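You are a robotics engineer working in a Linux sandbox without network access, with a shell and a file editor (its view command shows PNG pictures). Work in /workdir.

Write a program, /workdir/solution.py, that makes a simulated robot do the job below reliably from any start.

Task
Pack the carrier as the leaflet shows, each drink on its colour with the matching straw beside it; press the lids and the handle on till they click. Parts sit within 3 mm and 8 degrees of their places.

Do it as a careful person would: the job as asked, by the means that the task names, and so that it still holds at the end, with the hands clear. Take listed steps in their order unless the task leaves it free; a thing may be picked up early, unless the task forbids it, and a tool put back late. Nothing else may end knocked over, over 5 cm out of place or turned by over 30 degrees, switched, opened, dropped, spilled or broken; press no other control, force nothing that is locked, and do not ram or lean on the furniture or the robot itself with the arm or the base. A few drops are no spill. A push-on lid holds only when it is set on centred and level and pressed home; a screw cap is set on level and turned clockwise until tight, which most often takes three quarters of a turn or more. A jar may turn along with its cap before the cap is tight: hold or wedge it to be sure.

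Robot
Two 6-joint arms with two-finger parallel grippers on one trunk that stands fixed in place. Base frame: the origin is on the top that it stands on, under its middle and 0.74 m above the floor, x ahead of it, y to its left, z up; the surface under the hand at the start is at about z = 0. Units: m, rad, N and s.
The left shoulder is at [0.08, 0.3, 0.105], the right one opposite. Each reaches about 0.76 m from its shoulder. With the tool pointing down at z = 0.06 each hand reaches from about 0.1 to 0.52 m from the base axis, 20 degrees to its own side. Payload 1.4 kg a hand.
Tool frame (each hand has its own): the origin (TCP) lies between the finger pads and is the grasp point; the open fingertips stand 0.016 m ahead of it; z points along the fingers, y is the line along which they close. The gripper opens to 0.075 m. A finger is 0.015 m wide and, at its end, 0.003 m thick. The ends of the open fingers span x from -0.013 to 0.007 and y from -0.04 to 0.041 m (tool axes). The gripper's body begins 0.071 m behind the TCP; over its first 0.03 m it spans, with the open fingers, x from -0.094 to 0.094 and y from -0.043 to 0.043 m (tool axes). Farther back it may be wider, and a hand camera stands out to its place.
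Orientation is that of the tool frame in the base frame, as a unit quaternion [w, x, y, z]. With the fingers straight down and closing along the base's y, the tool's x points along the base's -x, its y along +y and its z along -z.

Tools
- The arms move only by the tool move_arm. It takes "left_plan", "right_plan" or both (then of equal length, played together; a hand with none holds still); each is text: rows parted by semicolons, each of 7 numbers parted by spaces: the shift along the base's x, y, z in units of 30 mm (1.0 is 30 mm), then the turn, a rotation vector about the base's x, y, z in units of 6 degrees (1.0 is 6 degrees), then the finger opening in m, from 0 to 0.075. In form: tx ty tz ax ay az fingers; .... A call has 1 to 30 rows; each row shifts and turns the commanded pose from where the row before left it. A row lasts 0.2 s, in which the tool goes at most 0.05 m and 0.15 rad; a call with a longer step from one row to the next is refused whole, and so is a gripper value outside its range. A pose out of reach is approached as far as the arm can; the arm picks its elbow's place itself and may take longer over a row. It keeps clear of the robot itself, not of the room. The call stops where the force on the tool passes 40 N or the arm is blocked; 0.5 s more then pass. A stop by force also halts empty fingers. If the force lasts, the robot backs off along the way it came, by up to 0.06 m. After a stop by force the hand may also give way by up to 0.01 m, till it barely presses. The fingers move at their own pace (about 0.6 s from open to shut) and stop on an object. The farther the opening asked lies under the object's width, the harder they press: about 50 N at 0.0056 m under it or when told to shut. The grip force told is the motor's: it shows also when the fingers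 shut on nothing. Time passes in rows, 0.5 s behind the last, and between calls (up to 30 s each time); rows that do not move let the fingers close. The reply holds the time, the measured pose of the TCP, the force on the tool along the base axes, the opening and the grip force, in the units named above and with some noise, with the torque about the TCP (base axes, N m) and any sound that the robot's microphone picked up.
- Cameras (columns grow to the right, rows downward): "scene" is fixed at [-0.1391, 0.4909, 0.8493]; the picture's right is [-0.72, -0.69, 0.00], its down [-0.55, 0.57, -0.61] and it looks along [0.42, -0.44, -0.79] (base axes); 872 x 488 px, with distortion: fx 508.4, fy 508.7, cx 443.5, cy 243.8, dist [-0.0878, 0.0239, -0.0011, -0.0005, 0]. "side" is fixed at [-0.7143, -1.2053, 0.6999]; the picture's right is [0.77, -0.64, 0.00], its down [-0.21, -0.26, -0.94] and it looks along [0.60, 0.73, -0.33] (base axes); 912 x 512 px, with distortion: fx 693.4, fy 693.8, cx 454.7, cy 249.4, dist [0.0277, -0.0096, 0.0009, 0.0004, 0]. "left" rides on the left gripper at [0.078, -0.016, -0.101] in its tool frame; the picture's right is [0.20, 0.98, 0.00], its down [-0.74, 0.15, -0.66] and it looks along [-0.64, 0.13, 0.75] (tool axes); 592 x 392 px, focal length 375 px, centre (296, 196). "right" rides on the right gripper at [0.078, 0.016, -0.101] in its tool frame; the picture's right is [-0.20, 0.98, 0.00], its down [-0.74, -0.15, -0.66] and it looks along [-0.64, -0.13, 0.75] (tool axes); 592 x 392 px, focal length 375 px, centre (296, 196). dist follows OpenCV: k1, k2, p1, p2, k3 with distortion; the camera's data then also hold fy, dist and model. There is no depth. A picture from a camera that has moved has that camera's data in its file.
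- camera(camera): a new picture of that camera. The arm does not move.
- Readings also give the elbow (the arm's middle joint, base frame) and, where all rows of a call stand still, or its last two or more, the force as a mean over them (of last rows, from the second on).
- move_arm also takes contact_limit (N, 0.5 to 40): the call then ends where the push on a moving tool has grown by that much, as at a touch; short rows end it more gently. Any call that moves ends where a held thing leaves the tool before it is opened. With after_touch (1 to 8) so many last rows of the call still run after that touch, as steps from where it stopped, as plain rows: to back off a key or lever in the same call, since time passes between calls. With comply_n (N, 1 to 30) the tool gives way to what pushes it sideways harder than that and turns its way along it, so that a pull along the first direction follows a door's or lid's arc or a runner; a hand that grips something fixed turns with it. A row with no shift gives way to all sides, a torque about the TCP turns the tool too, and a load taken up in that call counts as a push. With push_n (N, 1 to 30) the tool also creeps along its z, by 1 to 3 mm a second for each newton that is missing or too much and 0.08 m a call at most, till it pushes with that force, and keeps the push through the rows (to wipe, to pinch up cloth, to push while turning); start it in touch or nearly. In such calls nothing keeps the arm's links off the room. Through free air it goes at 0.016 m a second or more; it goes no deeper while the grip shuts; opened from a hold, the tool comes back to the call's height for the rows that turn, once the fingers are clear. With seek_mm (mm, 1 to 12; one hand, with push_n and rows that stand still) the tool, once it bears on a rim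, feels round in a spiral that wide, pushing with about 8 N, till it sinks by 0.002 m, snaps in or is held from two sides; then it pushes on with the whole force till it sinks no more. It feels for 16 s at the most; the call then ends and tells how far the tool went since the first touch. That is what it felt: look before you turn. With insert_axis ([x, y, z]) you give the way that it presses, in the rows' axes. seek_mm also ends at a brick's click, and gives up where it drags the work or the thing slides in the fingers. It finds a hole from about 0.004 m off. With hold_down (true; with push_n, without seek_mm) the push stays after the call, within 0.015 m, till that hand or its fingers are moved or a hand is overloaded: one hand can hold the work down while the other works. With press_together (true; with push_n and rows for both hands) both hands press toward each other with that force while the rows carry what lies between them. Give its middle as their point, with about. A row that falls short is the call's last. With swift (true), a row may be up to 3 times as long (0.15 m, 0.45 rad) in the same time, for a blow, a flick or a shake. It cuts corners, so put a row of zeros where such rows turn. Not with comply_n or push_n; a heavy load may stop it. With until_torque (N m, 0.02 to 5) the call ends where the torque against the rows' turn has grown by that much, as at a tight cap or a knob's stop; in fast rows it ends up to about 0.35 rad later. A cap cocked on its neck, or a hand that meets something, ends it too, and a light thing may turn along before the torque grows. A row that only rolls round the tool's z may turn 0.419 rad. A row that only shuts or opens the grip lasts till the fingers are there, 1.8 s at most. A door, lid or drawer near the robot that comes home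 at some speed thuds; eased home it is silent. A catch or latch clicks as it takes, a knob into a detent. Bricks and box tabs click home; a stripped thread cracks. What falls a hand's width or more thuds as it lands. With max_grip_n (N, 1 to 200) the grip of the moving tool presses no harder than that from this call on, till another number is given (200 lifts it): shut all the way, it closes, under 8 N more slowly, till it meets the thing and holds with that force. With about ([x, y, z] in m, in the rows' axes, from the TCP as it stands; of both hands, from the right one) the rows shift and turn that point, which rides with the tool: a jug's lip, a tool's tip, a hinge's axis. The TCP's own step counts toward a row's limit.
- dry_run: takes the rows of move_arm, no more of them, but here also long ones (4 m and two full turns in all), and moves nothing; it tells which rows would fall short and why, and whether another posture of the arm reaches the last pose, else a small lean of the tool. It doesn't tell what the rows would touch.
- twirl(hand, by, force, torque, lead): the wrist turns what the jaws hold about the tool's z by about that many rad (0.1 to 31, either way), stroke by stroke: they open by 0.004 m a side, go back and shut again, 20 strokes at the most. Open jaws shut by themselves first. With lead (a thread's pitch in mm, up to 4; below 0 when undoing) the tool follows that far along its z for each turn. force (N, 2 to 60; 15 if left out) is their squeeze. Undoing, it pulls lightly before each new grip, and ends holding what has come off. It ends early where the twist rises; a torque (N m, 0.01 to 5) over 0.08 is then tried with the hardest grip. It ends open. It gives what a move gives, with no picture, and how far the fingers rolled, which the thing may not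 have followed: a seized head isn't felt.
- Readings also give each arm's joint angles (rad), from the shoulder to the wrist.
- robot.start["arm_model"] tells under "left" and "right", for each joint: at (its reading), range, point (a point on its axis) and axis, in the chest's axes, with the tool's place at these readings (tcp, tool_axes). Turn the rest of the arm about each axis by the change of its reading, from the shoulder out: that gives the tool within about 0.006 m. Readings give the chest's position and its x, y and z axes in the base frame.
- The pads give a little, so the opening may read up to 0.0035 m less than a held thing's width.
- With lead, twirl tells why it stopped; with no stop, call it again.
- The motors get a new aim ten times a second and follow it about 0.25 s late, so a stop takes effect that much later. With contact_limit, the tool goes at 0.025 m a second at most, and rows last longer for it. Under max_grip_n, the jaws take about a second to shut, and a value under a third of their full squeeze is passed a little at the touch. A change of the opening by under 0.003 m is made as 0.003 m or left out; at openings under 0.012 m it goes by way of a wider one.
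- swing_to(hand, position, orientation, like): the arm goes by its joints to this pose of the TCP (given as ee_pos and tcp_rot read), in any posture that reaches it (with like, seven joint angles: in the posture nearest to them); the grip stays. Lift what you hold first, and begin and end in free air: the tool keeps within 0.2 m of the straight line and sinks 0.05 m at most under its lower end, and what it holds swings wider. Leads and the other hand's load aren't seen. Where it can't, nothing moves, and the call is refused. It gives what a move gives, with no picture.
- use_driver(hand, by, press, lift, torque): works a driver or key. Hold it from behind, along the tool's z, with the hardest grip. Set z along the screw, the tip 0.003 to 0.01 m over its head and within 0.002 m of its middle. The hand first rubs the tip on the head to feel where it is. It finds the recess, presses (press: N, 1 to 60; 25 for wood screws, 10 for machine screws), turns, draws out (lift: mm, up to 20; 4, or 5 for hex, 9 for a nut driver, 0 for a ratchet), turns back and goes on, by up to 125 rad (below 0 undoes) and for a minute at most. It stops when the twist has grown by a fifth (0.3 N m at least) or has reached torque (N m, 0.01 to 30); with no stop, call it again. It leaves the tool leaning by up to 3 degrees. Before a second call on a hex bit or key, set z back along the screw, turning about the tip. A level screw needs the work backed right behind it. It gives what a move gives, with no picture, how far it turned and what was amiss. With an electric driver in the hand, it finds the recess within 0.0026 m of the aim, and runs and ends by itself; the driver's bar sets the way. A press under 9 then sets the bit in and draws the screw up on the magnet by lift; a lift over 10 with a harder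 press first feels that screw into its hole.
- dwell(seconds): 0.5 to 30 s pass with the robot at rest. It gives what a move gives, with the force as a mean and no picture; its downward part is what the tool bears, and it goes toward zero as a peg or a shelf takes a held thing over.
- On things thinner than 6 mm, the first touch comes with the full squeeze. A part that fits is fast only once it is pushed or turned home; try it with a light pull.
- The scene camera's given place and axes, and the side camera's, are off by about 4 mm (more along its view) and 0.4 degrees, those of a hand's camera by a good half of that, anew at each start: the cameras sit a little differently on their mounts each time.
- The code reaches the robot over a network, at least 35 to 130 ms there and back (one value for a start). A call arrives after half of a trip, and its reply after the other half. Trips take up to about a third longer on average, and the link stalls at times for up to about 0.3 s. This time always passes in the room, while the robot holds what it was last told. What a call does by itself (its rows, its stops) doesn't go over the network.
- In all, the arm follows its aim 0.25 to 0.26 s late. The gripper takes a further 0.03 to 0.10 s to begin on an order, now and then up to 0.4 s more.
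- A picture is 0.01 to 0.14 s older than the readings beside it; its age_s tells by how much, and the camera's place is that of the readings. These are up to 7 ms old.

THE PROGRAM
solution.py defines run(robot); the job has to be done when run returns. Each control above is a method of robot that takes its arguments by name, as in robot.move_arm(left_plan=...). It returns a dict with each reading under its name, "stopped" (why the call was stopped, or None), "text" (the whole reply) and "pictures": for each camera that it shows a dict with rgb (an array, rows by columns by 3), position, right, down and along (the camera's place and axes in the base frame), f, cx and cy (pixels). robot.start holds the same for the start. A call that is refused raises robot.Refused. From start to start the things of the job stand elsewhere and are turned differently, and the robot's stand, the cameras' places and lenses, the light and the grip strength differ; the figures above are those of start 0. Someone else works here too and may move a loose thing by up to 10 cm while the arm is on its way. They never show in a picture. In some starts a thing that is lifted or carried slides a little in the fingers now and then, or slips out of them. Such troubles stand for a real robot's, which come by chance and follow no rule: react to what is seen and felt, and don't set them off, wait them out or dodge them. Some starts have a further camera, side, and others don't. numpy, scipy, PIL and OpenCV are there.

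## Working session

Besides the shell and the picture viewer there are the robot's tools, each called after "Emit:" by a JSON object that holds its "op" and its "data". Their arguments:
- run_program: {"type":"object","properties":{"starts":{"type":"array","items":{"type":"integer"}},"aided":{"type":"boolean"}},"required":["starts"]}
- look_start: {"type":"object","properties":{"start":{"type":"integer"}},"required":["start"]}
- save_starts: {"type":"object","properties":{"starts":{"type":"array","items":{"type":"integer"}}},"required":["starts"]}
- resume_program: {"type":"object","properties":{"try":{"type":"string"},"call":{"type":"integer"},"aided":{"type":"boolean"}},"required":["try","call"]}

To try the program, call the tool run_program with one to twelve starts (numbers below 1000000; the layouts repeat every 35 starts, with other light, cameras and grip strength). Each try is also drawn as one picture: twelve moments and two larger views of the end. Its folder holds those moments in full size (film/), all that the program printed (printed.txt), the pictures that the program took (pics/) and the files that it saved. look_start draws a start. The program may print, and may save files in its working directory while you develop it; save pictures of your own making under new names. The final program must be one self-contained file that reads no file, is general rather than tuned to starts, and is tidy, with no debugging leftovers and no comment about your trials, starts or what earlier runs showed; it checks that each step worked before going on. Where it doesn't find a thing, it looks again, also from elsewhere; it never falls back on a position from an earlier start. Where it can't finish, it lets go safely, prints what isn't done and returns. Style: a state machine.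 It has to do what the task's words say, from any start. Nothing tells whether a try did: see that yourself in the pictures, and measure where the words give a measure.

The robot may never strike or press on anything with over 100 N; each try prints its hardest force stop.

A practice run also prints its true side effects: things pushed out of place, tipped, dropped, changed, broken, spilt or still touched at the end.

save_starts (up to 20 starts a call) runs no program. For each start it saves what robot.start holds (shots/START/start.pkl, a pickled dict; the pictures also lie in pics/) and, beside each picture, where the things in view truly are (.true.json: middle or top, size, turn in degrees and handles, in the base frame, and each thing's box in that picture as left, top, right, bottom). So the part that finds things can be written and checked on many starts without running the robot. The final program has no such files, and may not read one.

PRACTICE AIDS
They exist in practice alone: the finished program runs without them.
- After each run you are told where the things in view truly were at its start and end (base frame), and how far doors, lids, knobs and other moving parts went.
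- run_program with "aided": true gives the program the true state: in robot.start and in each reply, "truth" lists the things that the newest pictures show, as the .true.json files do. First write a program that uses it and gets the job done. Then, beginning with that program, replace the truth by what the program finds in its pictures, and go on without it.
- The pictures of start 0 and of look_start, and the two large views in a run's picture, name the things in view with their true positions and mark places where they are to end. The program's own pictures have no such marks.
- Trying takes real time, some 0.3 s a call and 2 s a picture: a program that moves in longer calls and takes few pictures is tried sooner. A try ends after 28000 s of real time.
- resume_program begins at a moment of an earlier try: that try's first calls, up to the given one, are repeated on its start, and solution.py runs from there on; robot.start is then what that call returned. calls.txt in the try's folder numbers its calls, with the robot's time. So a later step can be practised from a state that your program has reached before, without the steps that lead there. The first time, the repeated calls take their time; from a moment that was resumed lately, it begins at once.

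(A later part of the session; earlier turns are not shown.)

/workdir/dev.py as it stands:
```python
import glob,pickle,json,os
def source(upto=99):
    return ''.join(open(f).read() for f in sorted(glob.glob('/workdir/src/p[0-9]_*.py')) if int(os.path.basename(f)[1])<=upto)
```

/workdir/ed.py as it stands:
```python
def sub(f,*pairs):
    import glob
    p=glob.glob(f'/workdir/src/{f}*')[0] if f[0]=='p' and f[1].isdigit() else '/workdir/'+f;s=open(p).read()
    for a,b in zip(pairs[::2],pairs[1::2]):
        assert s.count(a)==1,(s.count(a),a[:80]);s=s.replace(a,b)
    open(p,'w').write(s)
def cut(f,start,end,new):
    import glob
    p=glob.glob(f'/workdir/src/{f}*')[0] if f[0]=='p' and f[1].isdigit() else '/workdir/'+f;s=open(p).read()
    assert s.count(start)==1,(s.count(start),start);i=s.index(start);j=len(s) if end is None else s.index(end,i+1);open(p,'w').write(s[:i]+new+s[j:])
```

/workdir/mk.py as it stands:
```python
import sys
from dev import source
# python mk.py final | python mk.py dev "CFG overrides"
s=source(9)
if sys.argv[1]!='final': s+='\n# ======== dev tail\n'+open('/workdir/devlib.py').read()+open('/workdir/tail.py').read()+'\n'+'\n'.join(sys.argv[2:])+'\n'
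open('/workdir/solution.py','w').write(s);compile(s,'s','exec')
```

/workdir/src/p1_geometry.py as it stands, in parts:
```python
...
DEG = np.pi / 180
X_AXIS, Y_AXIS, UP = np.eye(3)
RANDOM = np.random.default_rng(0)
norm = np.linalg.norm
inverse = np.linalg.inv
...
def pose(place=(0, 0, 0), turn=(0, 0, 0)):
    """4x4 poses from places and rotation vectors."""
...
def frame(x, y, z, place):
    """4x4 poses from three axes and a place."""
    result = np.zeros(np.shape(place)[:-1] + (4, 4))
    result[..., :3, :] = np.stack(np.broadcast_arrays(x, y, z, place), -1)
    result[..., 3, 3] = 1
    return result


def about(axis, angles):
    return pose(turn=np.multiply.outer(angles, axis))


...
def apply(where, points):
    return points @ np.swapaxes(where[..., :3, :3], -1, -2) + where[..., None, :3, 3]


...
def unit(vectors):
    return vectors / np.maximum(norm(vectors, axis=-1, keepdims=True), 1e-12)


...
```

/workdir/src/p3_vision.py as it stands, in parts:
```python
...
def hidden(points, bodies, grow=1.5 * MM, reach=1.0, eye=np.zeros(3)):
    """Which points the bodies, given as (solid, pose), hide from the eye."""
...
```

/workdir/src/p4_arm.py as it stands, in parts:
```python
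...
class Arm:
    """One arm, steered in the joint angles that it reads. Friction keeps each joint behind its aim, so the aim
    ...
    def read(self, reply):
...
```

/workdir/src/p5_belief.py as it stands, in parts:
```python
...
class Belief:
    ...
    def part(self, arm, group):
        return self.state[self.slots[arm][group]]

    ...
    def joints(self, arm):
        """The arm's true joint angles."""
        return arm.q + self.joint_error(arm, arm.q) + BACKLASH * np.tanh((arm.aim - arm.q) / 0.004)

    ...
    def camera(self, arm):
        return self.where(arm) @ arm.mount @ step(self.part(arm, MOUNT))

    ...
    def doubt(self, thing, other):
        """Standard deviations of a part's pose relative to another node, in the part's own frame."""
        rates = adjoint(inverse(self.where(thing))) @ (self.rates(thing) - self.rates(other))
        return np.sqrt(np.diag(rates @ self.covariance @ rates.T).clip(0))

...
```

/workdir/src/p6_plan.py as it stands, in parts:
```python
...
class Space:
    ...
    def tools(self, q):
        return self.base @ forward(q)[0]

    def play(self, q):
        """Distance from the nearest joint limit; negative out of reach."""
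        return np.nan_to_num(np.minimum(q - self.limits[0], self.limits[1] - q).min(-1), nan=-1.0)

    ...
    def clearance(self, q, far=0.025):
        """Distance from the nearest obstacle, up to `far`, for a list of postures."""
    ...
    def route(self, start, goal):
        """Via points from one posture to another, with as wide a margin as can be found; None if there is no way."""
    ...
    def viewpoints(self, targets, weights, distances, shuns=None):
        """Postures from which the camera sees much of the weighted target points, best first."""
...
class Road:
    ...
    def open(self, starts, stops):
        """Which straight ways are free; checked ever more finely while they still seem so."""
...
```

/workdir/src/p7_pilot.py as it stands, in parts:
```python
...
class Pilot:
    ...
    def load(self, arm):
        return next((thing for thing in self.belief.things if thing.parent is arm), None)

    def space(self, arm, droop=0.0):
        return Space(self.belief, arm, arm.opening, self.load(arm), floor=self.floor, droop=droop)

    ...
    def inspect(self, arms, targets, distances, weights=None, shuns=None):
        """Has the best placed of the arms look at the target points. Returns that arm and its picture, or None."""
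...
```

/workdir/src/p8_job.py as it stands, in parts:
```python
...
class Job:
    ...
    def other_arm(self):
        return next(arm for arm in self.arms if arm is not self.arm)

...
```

```bash
cd /workdir; for r in 032_start125; do grep -n "^[A-Z]\|  look\|settle" runs/$r/log.txt | cut -c1-230 | head -50; done
```

```text
2:CARRY call 442 t 0 yellow straw right lean 22 grip (0, 0, 115)  op 11.2
3:ALIGN call 444 t 735 yellow straw right lean 22 grip (0, 0, 115)  op 11.2
17:  look 132 right 0.7s part yellow straw seen 1 true [221. 136. 133.] tilt 0 yaw -52.0 err-vs-host [-1.6  1.2 -0.4] | off [ 1.6 -0.4 49.4] tilt 0.4 doubt [1.8 0.9 0.7] missing [] unknown 0
31:  look 133 right 0.7s part yellow straw seen 1 true [220. 135. 123.] tilt 1 yaw -52.0 err-vs-host [-1.7  0.8 -0.5] | off [ 1.  -0.9 39.3] tilt 0.5 doubt [1.6 0.8 0.6] missing [] unknown 0
32:  settle 5 steps [-0.6  1.9  1. ] [ 0.4 -0.4  0.3] -> [ 0.2 -0.4 -0.9] [-0.2 -0.6  1.3] 0.8
33:INSERT call 452 t 743 yellow straw right lean 22 grip (0, 0, 115)  op 11.2
47:  look 134 right 0.7s part yellow straw seen 1 true [219. 138. 118.] tilt 1 yaw -53.0 err-vs-host [-1.2  1.4 -0.3] | off [-0.7  1.9 34.5] tilt 0.7 doubt [1.5 0.7 0.5] missing [] unknown 0
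48:WITHDRAW call 454 t 746 yellow straw right lean 22 grip (0, 0, 115)  op 11.2
50:ALIGN call 455 t 748 yellow straw right lean 22 grip (0, 0, 115)  op 11.2
64:  look 135 right 0.7s part yellow straw seen 1 true [219. 139. 131.] tilt 1 yaw -53.0 err-vs-host [-1.4  0.1  0.9] | off [-1.   1.3 48.7] tilt 0.9 doubt [1.9 1.  0.3] missing [] unknown 0
78:  look 136 right 0.8s part yellow straw seen 1 true [219. 136. 123.] tilt 2 yaw -53.0 err-vs-host [-1.6  0.4  0.2] | off [-0.3 -0.5 40. ] tilt 0.6 doubt [1.6 0.9 0.3] missing [] unknown 0
79:  settle 9 steps [0.6 1.3 0.3] [ 0.4 -0.6  0.8] -> [ 0.7  0.9 -0.3] [ 0.  -0.6  1.4] 1.5
80:INSERT call 467 t 760 yellow straw right lean 22 grip (0, 0, 115)  op 11.2
94:  look 137 right 0.8s part yellow straw seen 1 true [219. 136. 118.] tilt 1 yaw -53.0 err-vs-host [-2.2  0.7 -0.1] | off [-1.2 -1.  34.7] tilt 0.6 doubt [1.5 0.8 0.3] missing [] unknown 0
95:WITHDRAW call 469 t 763 yellow straw right lean 22 grip (0, 0, 115)  op 11.2
97:SETBACK the part doesn't go in, and the other hand can't see it there
98:SHOW call 470 t 766 yellow straw right lean 22 grip (0, 0, 115)  op 11.2
106:  look 138 left 0.5s part yellow straw seen 1 true [270.   4. 194.] tilt 2 yaw -59.0 err-vs-host [-2.1  0.6  1.5] | off [  65.5 -124.5  112.4] tilt 1.6 doubt [0.6 0.6 0.3] missing [] unknown 0
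107:CARRY call 474 t 780 yellow straw right lean 22 grip (0, 0, 115)  op 11.2
108:ALIGN call 475 t 783 yellow straw right lean 22 grip (0, 0, 115)  op 11.2
122:  look 139 right 0.8s part yellow straw seen 1 true [220. 136. 132.] tilt 0 yaw -52.0 err-vs-host [-1.1  0.9  0.6] | off [ 1.6 -0.1 49.4] tilt 0.2 doubt [0.6 0.5 0.3] missing [] unknown 0
136:  look 140 right 0.8s part yellow straw seen 1 true [220. 136. 122.] tilt 1 yaw -52.0 err-vs-host [-1.3  0.7  1. ] | off [ 1.6  0.4 39.8] tilt 0.8 doubt [0.6 0.5 0.3] missing [] unknown 0
137:  settle 2 steps [-1.4  0.7  0.5] [ 0.1 -0.1  0.4] -> [0.  0.3 0.8] [-0.  -0.6  1.4] 0.6
138:INSERT call 480 t 788 yellow straw right lean 22 grip (0, 0, 115)  op 11.2
152:  look 141 right 0.7s part yellow straw seen 1 true [217. 136.  82.] tilt 1 yaw -53.0 err-vs-host [-1.   0.7  0.5] | off [-2.1 -0.8 -0.7] tilt 0.6 doubt [0.6 0.5 0.3] missing [] unknown 0
153:RELEASE call 483 t 794 yellow straw right lean 22 grip (0, 0, 115)  op 11.2
156:CHECK call 485 t 799 yellow straw right lean 22 grip (0, 0, 115)  op 23.0
171:  look 142 right 0.7s part yellow straw seen 1 true [217. 136.  82.] tilt 0 yaw -53.0 err-vs-host [-1.4  1.2  1. ] | off [-1.1 -0.2 -0.2] tilt 0.5 doubt [0.5 0.6 0.3] missing [] unknown 0
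172:SURVEY call 486 t 799 yellow straw right lean 22 grip (0, 0, 115)  op 23.0
173:CHOOSE call 486 t 799 yellow straw right lean 22 grip (0, 0, 115)  op 23.0
174:APPROACH call 486 t 799 handle right lean 45 grip (0, 0, 134)  op 23.0
```

```bash
cd /workdir && ls runs/038_start160/pics/*.png | xargs -n1 basename | sed 's/.png//' | tail -75 | tr '\n' ' '; cat mont.py
```

```text
359_left 368_left 371_left 375_left 377_left 379_left 386_left 389_left 391_left 394_right 403_left 406_left 410_left 412_left 414_left 417_left 420_left 422_left 426_right 432_left 436_left 440_left 442_left 444_left 452_left 455_left 457_left 461_right 476_left 479_left 485_right 487_right 489_right 495_right 498_right 500_right 504_right 507_right 509_right 521_right 525_left 528_right 531_right 535_right 537_right 539_right 551_right 553_right 555_right 560_right 562_right 564_right 571_right 575_left 578_right 580_right 583_right 586_right 591_right 593_right 595_right 601_right 605_right 607_right 609_left 620_right 622_right 625_right 630_left 632_left 641_left 643_left 646_left 648_left 650_left import sys, cv2, numpy as np
def mont(files, out, cols=2, scale=1.0, labels=None):
    ims=[]
    for i,f in enumerate(files):
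        im=cv2.imread(f) if isinstance(f,str) else f
        if scale!=1: im=cv2.resize(im,None,fx=scale,fy=scale,interpolation=cv2.INTER_AREA if scale<1 else cv2.INTER_CUBIC)
        im=im.copy()
        cv2.putText(im,labels[i] if labels else (f[-34:] if isinstance(f,str) else str(i)),(4,14),cv2.FONT_HERSHEY_SIMPLEX,0.45,(0,255,255),1)
        ims.append(im)
    h=max(i.shape[0] for i in ims); w=max(i.shape[1] for i in ims)
    rows=(len(ims)+cols-1)//cols
    M=np.zeros((rows*h,cols*w,3),np.uint8)
    for k,im in enumerate(ims):
        M[(k//cols)*h:(k//cols)*h+im.shape[0],(k%cols)*w:(k%cols)*w+im.shape[1]]=im
    cv2.imwrite(out,M)
if __name__=='__main__':
    mont(sys.argv[4:],sys.argv[1],int(sys.argv[2]),float(sys.argv[3]))
```

```bash
cd /workdir && cat rp.py | head -20; ls runs/032_start125/st | grep -v look | tr '\n' ' '; cat > an80.py <<'E'
from rp import *
j=load(sys.argv[1])['job'];b=j.belief;o=j.other_arm()
for a in j.arms:a.adrift=False
skin,where=j.part.kind.skin,b.where(j.part)
targets=apply(where,skin);weights=np.exp(-skin[:,2]/0.03);weights/=weights.sum()
sp=j.pilot.space(o)
print('straw',where[:3,3],'own cam',b.camera(j.arm)[:3,3],'floor',sp.floor,'limits',sp.limits/DEG)
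for distances in((0.15,0.3),(0.25,0.45),(0.4,0.55)):
  for lo in (20,5):
    count=40000
    aims = targets[RANDOM.choice(len(targets), count, p=weights)]
    height, bearing = RANDOM.uniform(lo * DEG, 88 * DEG, count), RANDOM.uniform(0, 2 * np.pi, count)
    along = -np.c_[np.cos(height) * np.cos(bearing), np.cos(height) * np.sin(bearing), np.sin(height)]
    right = unit(np.cross(along, RANDOM.normal(size=(count, 3))))
    cameras = frame(right, np.cross(along, right), along, aims - along * RANDOM.uniform(*distances, (count, 1))) @ about(X_AXIS, -12 * DEG)
    if lo==5: cameras=cameras@pose(turn=RANDOM.uniform(-1,1,(count,1))*Y_AXIS*28*DEG)
    q = sp.joints(cameras @ inverse(o.mount))
    a=sp.play(q)>0.1;a2=a&(np.abs(q[:,4])<1.0)&(np.abs(q[:,0])<1.7)
    for nm,m in(('all',a),('lim',a2)):
        u=np.nonzero(m)[0][:1500];n0=len(u)
        if not n0: print(distances,lo,nm,0);continue
        u=u[sp.clearance(q[u])>0.024]
        bodies=b.bodies([o])
        seen = apply(inverse(cameras[u]), targets)
        across, down = np.moveaxis(seen[..., :2] / seen[..., 2:].clip(0.01), -1, 0)
        framed = (np.abs(across) < 0.7) & (down > -0.45) & ((down < -0.17) | (np.abs(across) < 0.2) & (down < 0.3))
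        sh=np.array([(framed[i]&~hidden(targets+0.02*unit(cameras[k,:3,3]-targets),bodies,0.0,eye=cameras[k,:3,3]))@weights for i,k in enumerate(u[:60])])
        print(distances,lo,nm,n0,'clear',len(u),'shown',np.sort(sh)[::-1][:5].round(2).tolist(),(cameras[u[sh.argmax()],:3,3]*1000,q[u[sh.argmax()]]/DEG) if len(u) else '',flush=True)
E
OMP_NUM_THREADS=1 timeout 500 python an80.py runs/032_start125/st/0452_INSERT.pkl
```

```text
# replay a run's looks with the current vision code.  python rp.py run [v] ; import for helpers
from dev import source
import glob,sys,os
exec(source(9));exec(open('devlib.py').read());exec(open('tail.py').read())
def events(run):
    E=[]
    for f in sorted(glob.glob(f'runs/{run}/st/*.pkl')):
        nm=os.path.basename(f)
        if nm.startswith('look') or nm.split('_')[1][:-4] in('LIFT','RELEASE'):
            d=load(f);d['name']=nm;E.append(d)
    return sorted(E,key=lambda d:(d['n'],'state' in d))
def replay(run,upto=10**9):
    E=events(run);j0=E[0]['job'];arms=j0.arms;things,tasks=leaflet();b=Belief(arms,things);N={t.name:t for t in things}
    for d in E:
        j=d['job']
        for a,o in zip(arms,j.arms):a.q,a.aim,a.opening=o.q.copy(),o.aim.copy(),o.opening
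        part=task=None
        if j.part is not None and j.part.local is not None:
            part=N[j.part.name];task=next(t for t in tasks if t.name==j.task.name)
            if part.kind is LID:
0442_CARRY.pkl 0444_ALIGN.pkl 0452_INSERT.pkl 0454_WITHDRAW.pkl 0455_ALIGN.pkl 0467_INSERT.pkl 0469_WITHDRAW.pkl 0470_SHOW.pkl 0474_CARRY.pkl 0475_ALIGN.pkl 0480_INSERT.pkl 0483_RELEASE.pkl 0485_CHECK.pkl 0486_APPROACH.pkl 0486_CHOOSE.pkl 0486_SURVEY.pkl straw [0.2 0.1 0. ] own cam [0.2 0.  0.2] floor 0.0 limits [[-173.   -87.6   25.2  -88.9  -89.6 -115.8]
 [ 148.   118.4  175.1   87.1   86.4  120.2]]
(0.15, 0.3) 20 all 1500 clear 3 shown [0.98, 0.95, 0.92] (array([153.6, 259.3, 248.8]), array([-107.4,  -37.8,  141.9,   75.3,   48.5,   44.4]))
(0.15, 0.3) 20 lim 1500 clear 0 shown [] 
(0.15, 0.3) 5 all 1500 clear 9 shown [0.99, 0.99, 0.95, 0.91, 0.89] (array([-21.6, 140.5, 123.5]), array([-109.5,  -32.5,  135.8,   71.6,   48.8,  -97.3]))
(0.15, 0.3) 5 lim 1500 clear 2 shown [0.54, 0.4] (array([343.1, 226.9, 273.8]), array([ 13.3,  -0.6, 117.2,  68.3, -40.9, -80.3]))
(0.25, 0.45) 20 all 298 clear 0 shown [] 
(0.25, 0.45) 20 lim 286 clear 0 shown [] 
(0.25, 0.45) 5 all 688 clear 16 shown [0.96, 0.94, 0.9, 0.86, 0.85] (array([229.4, 298.3, 303.4]), array([ 33. ,  -6. , 126.3,  79. , -66.5, -33.6]))
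(0.25, 0.45) 5 lim 572 clear 7 shown [0.76, 0.72, 0.72, 0.65, 0.63] (array([161.2, 440.1, 147.6]), array([ 39.8, -23.7, 126.1,  79.6, -42.7,  99.2]))
(0.4, 0.55) 20 all 0
(0.4, 0.55) 20 lim 0
(0.4, 0.55) 5 all 0
(0.4, 0.55) 5 lim 0
```

```bash
cd /workdir && cat > e27.py <<'E'
from ed import sub
sub('p6','''    def viewpoints(self, targets, weights, distances, shuns=None):
        """Postures from which the camera sees much of the weighted target points, best first."""
        count, weights = 12000, weights / weights.sum()
''','''    def viewpoints(self, targets, weights, distances, shuns=None, squint=0.0):
        """Postures from which the camera sees much of the weighted target points, best first.
        With `squint` it may look past them by that angle, which leaves more to choose from in a tight place."""
        count, weights = 60000 if squint else 12000, weights / weights.sum()
''',
'''(count, 1))) @ about(X_AXIS, -12 * DEG)
''','''(count, 1)))
        cameras = cameras @ about(X_AXIS, -12 * DEG) @ about(Y_AXIS, RANDOM.uniform(-squint, squint, count))
''',
'''self.floor + 0.02][:600]''','''self.floor + 0.02][:count // 20]''')
sub('p7','''    def inspect(self, arms, targets, distances, weights=None, shuns=None):''','''    def inspect(self, arms, targets, distances, weights=None, **options):''',
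'''viewpoints(targets, weights, distances, shuns)[:3]]''','''viewpoints(targets, weights, distances, **options)[:3]]''')
sub('p8','''        self.seen_from_aside = any(self.pilot.inspect([self.other_arm()], apply(where, skin), distances, np.exp(-skin[:, 2] / 0.03), shuns)
                                   for distances in ((0.15, 0.3), (0.25, 0.45)))
''','''        targets, weights = apply(where, skin), np.exp(-skin[:, 2] / 0.03)
        self.seen_from_aside = any(self.pilot.inspect([self.other_arm()], targets, distances, weights, shuns=shuns, squint=squint)
                                   for distances, squint in (((0.15, 0.3), 0.0), ((0.25, 0.45), 0.0), ((0.2, 0.42), 30 * DEG)))
''')
E
python e27.py && grep -n "inspect(" src/* && cat > an81.py <<'E'
from rp import *
import re
Arm.adrift=False
n=0;tot=0
for d in sorted(glob.glob('runs/02[6-9]_*')+glob.glob('runs/035_*'))[int(sys.argv[1])::2]:
    if not os.path.exists(d+'/log.txt'):continue
    for m in re.finditer(r'^INSERT call (\d+) t \d+ (\w+ straw|handle) (left|right) lean (-?\d+)',open(d+'/log.txt').read(),re.M):
        f=d+'/st/%04d_INSERT.pkl'%int(m[1])
        j=load(f)['job'];b=j.belief;o=j.other_arm()
        if j.misses: continue
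        tot+=1
        skin,where=j.part.kind.skin,b.where(j.part)
        shuns = unit(where[:3, 3] - b.camera(j.arm)[:3, 3])
        T,W=apply(where,skin),np.exp(-skin[:,2]/0.03);sp=j.pilot.space(o)
        if sp.viewpoints(T,W,(0.15,0.3),shuns) or sp.viewpoints(T,W,(0.25,0.45),shuns):continue
        t0=time.process_time();c=sp.viewpoints(T,W,(0.2,0.42),shuns,30*DEG);t1=time.process_time()
        ok=next(((s,q) for s,q in c[:3] if sp.route(b.joints(o),q) is not None),None)
        print(d[5:],m[2],m[3],m[4],where[:2,3]*1000,'doubt %.1f'%(norm(b.doubt(j.part,b.carrier)[:2])*1000),'cands',len(c),ok and ('%.2f'%ok[0],ok[1]/DEG,(sp.tools(ok[1])@o.mount)[:3,3]*1000),'%.1fs %.1fs'%(t1-t0,time.process_time()-t1),flush=True)
print('total',tot)
E
(OMP_NUM_THREADS=1 timeout 560 python an81.py 0 > o1.txt 2>&1 & OMP_NUM_THREADS=1 timeout 560 python an81.py 1 > o2.txt 2>&1; wait); cat o1.txt o2.txt | sed 's/array//g' | cut -c1-220
```

```text
src/p7_pilot.py:103:    def inspect(self, arms, targets, distances, weights=None, **options):
src/p8_job.py:147:        self.pilot.inspect(self.arms, targets, (0.17, 0.32))
src/p8_job.py:157:        self.seen_from_aside = any(self.pilot.inspect([self.other_arm()], targets, distances, weights, shuns=shuns, squint=squint)
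src/p8_job.py:196:            seen = self.pilot.inspect(blind, apply(self.belief.where(self.carrier), CARRIER.rims["rim"][0][::8]), (0.2, 0.32))
src/p8_job.py:198:            seen = self.pilot.inspect(idle, TABLE_GRID, (0.24, 0.38), self.interest(wanted))
src/p8_job.py:431:    def on_inspect(self):
Traceback (most recent call last):
  File "/workdir/an81.py", line 10, in <module>
    if j.misses: continue
       ^^^^^^^^
AttributeError: 'Job' object has no attribute 'misses'
Traceback (most recent call last):
  File "/workdir/an81.py", line 10, in <module>
    if j.misses: continue
       ^^^^^^^^
AttributeError: 'Job' object has no attribute 'misses'
```

```bash
cd /workdir && sed -i 's/if j.misses: continue/if j.entries>1: continue/' an81.py && (OMP_NUM_THREADS=1 timeout 560 python an81.py 0 > o1.txt 2>&1 & OMP_NUM_THREADS=1 timeout 560 python an81.py 1 > o2.txt 2>&1; wait); cat o1.txt o2.txt | sed 's/array//g' | cut -c1-220
```

```text
026_start90 yellow straw right 22 [225.3 137. ] doubt 1.8 cands 23 ('0.89', ([ 43.3, -19.9, 126.8,  78.5, -48. , -75.9]), ([271. , 318.4, 315.9])) 0.7s 0.0s
027_start102 yellow straw right 30 [203.5 179.1] doubt 1.9 cands 6 ('0.71', ([ 29.9,   4.3, 116.3,  82.2, -44.4, -59.4]), ([316. , 302.3, 277. ])) 0.5s 0.0s
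027_start104 blue straw right 45 [213.9 274.7] doubt 2.0 cands 25 ('0.93', ([ 56.9,  -8.7, 123.2,  83.5, -22.9, -88. ]), ([294.1, 401.4, 231.9])) 0.3s 0.0s
027_start104 green straw right 30 [204.4 142.4] doubt 1.6 cands 25 ('0.83', ([ 54.1,  -8.2, 134.9,  78.7, -44.9, -74.8]), ([278.2, 371.1, 243.6])) 0.6s 0.0s
027_start94 yellow straw right 22 [219.  138.4] doubt 1.9 cands 11 ('0.91', ([ 29.1, -12.8, 118.3,  78.6, -37.7, -93.4]), ([324.8, 292.8, 304.4])) 0.6s 0.0s
027_start94 yellow straw right 22 [218.7 138.4] doubt 1.9 cands 18 ('0.87', ([ 44.1,  10.1, 125.8,  77.8, -54.1, -60.2]), ([304.4, 371.7, 242.4])) 0.6s 0.0s
027_start94 yellow straw right 22 [219.3 139.5] doubt 1.8 cands 10 ('0.91', ([ 43.7,   2.5, 127.7,  78. , -51.7, -68.5]), ([302.2, 360. , 255. ])) 0.6s 0.0s
027_start94 yellow straw right 22 [218.  139.3] doubt 1.8 cands 9 ('0.85', ([ 46.9, -15.4, 124.8,  79.4, -41.3, -84.6]), ([290.5, 350.8, 295.3])) 0.6s 0.0s
029_start117 blue straw right 45 [222.9 257.1] doubt 2.0 cands 25 ('0.91', ([ 60.8,   6.9, 126.6,  79.5, -42.7, -50.2]), ([255.4, 404.3, 235.1])) 0.3s 0.0s
total 119
027_start101 blue straw right 45 [220.3 269.4] doubt 2.0 cands 25 ('0.95', ([ 58.9,  -8.5, 122.8,  79.6, -32.7, -71.6]), ([272.3, 391.4, 262.8])) 0.3s 0.0s
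027_start101 blue straw right 45 [219.4 270. ] doubt 1.0 cands 25 ('0.94', ([ 54.3,   5.5, 129.9,  80. , -37.7, -54. ]), ([262.7, 369.7, 219.9])) 0.3s 0.0s
027_start101 green straw right 30 [215.9 137.3] doubt 1.8 cands 25 ('0.88', ([ 41.9,   2. , 127.1,  77.1, -51.9, -64.4]), ([297.7, 348.9, 257.5])) 0.6s 0.0s
027_start95 pink straw right 15 [191.5 100.3] doubt 0.8 cands 25 ('0.90', ([ 22.7,  -0.5, 125.1,  83. , -49.8, -77.5]), ([328.1, 272.2, 266.9])) 0.7s 0.0s
028_start94 yellow straw right 22 [218.7 137.7] doubt 1.8 cands 16 ('0.77', ([ 43. , -14.4, 132.8,  70.9, -41.5, -92. ]), ([301.7, 343.5, 254.5])) 0.6s 0.0s
029_start116 blue straw right 45 [227.2 268.8] doubt 1.5 cands 25 ('0.93', ([ 41.2, -22.2, 115.5,  82.6, -21.8,  62.4]), ([ 98.2, 424. , 215.5])) 0.4s 0.0s
029_start116 green straw right 30 [197.9 140.2] doubt 1.9 cands 19 ('0.92', ([ 43.7,  -1.2, 129.7,  82.6, -52.8, -55.2]), ([273. , 339.5, 270.5])) 0.7s 0.0s
029_start125 yellow straw right 22 [225.9 134.9] doubt 1.8 cands 17 ('0.92', ([ 45.5, -11.4, 128.8,  80.4, -44.2, -89.8]), ([310.8, 362.2, 268.2])) 0.7s 0.0s
029_start125 yellow straw right 22 [225.7 134.6] doubt 0.8 cands 22 ('0.92', ([ 32.1, -14.4, 120.3,  81.2, -41.9, -88.5]), ([316. , 299.9, 312.3])) 0.7s 0.0s
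029_start125 yellow straw right 22 [226.  135.2] doubt 0.8 cands 23 ('0.93', ([ 38.7,   0.4, 129.9,  80.6, -51.2, -73.6]), ([315.9, 339.5, 251.5])) 0.7s 0.0s
029_start125 yellow straw right 22 [224.6 135. ] doubt 1.6 cands 25 ('0.90', ([ 27.6,  -8.3, 123.7,  74.5, -48.1, -78.4]), ([314.2, 284.3, 293.6])) 0.8s 0.0s
035_start139 blue straw right 45 [214.7 272.8] doubt 2.0 cands 25 ('0.90', ([ 62. ,  -1.3, 116.4,  82.6, -31.2, -70.5]), ([285.3, 425.1, 262.4])) 0.4s 0.0s
total 119
```

```bash
cd /workdir
python mk.py dev "MAX_REC=25"
```

```text
(no output)
```

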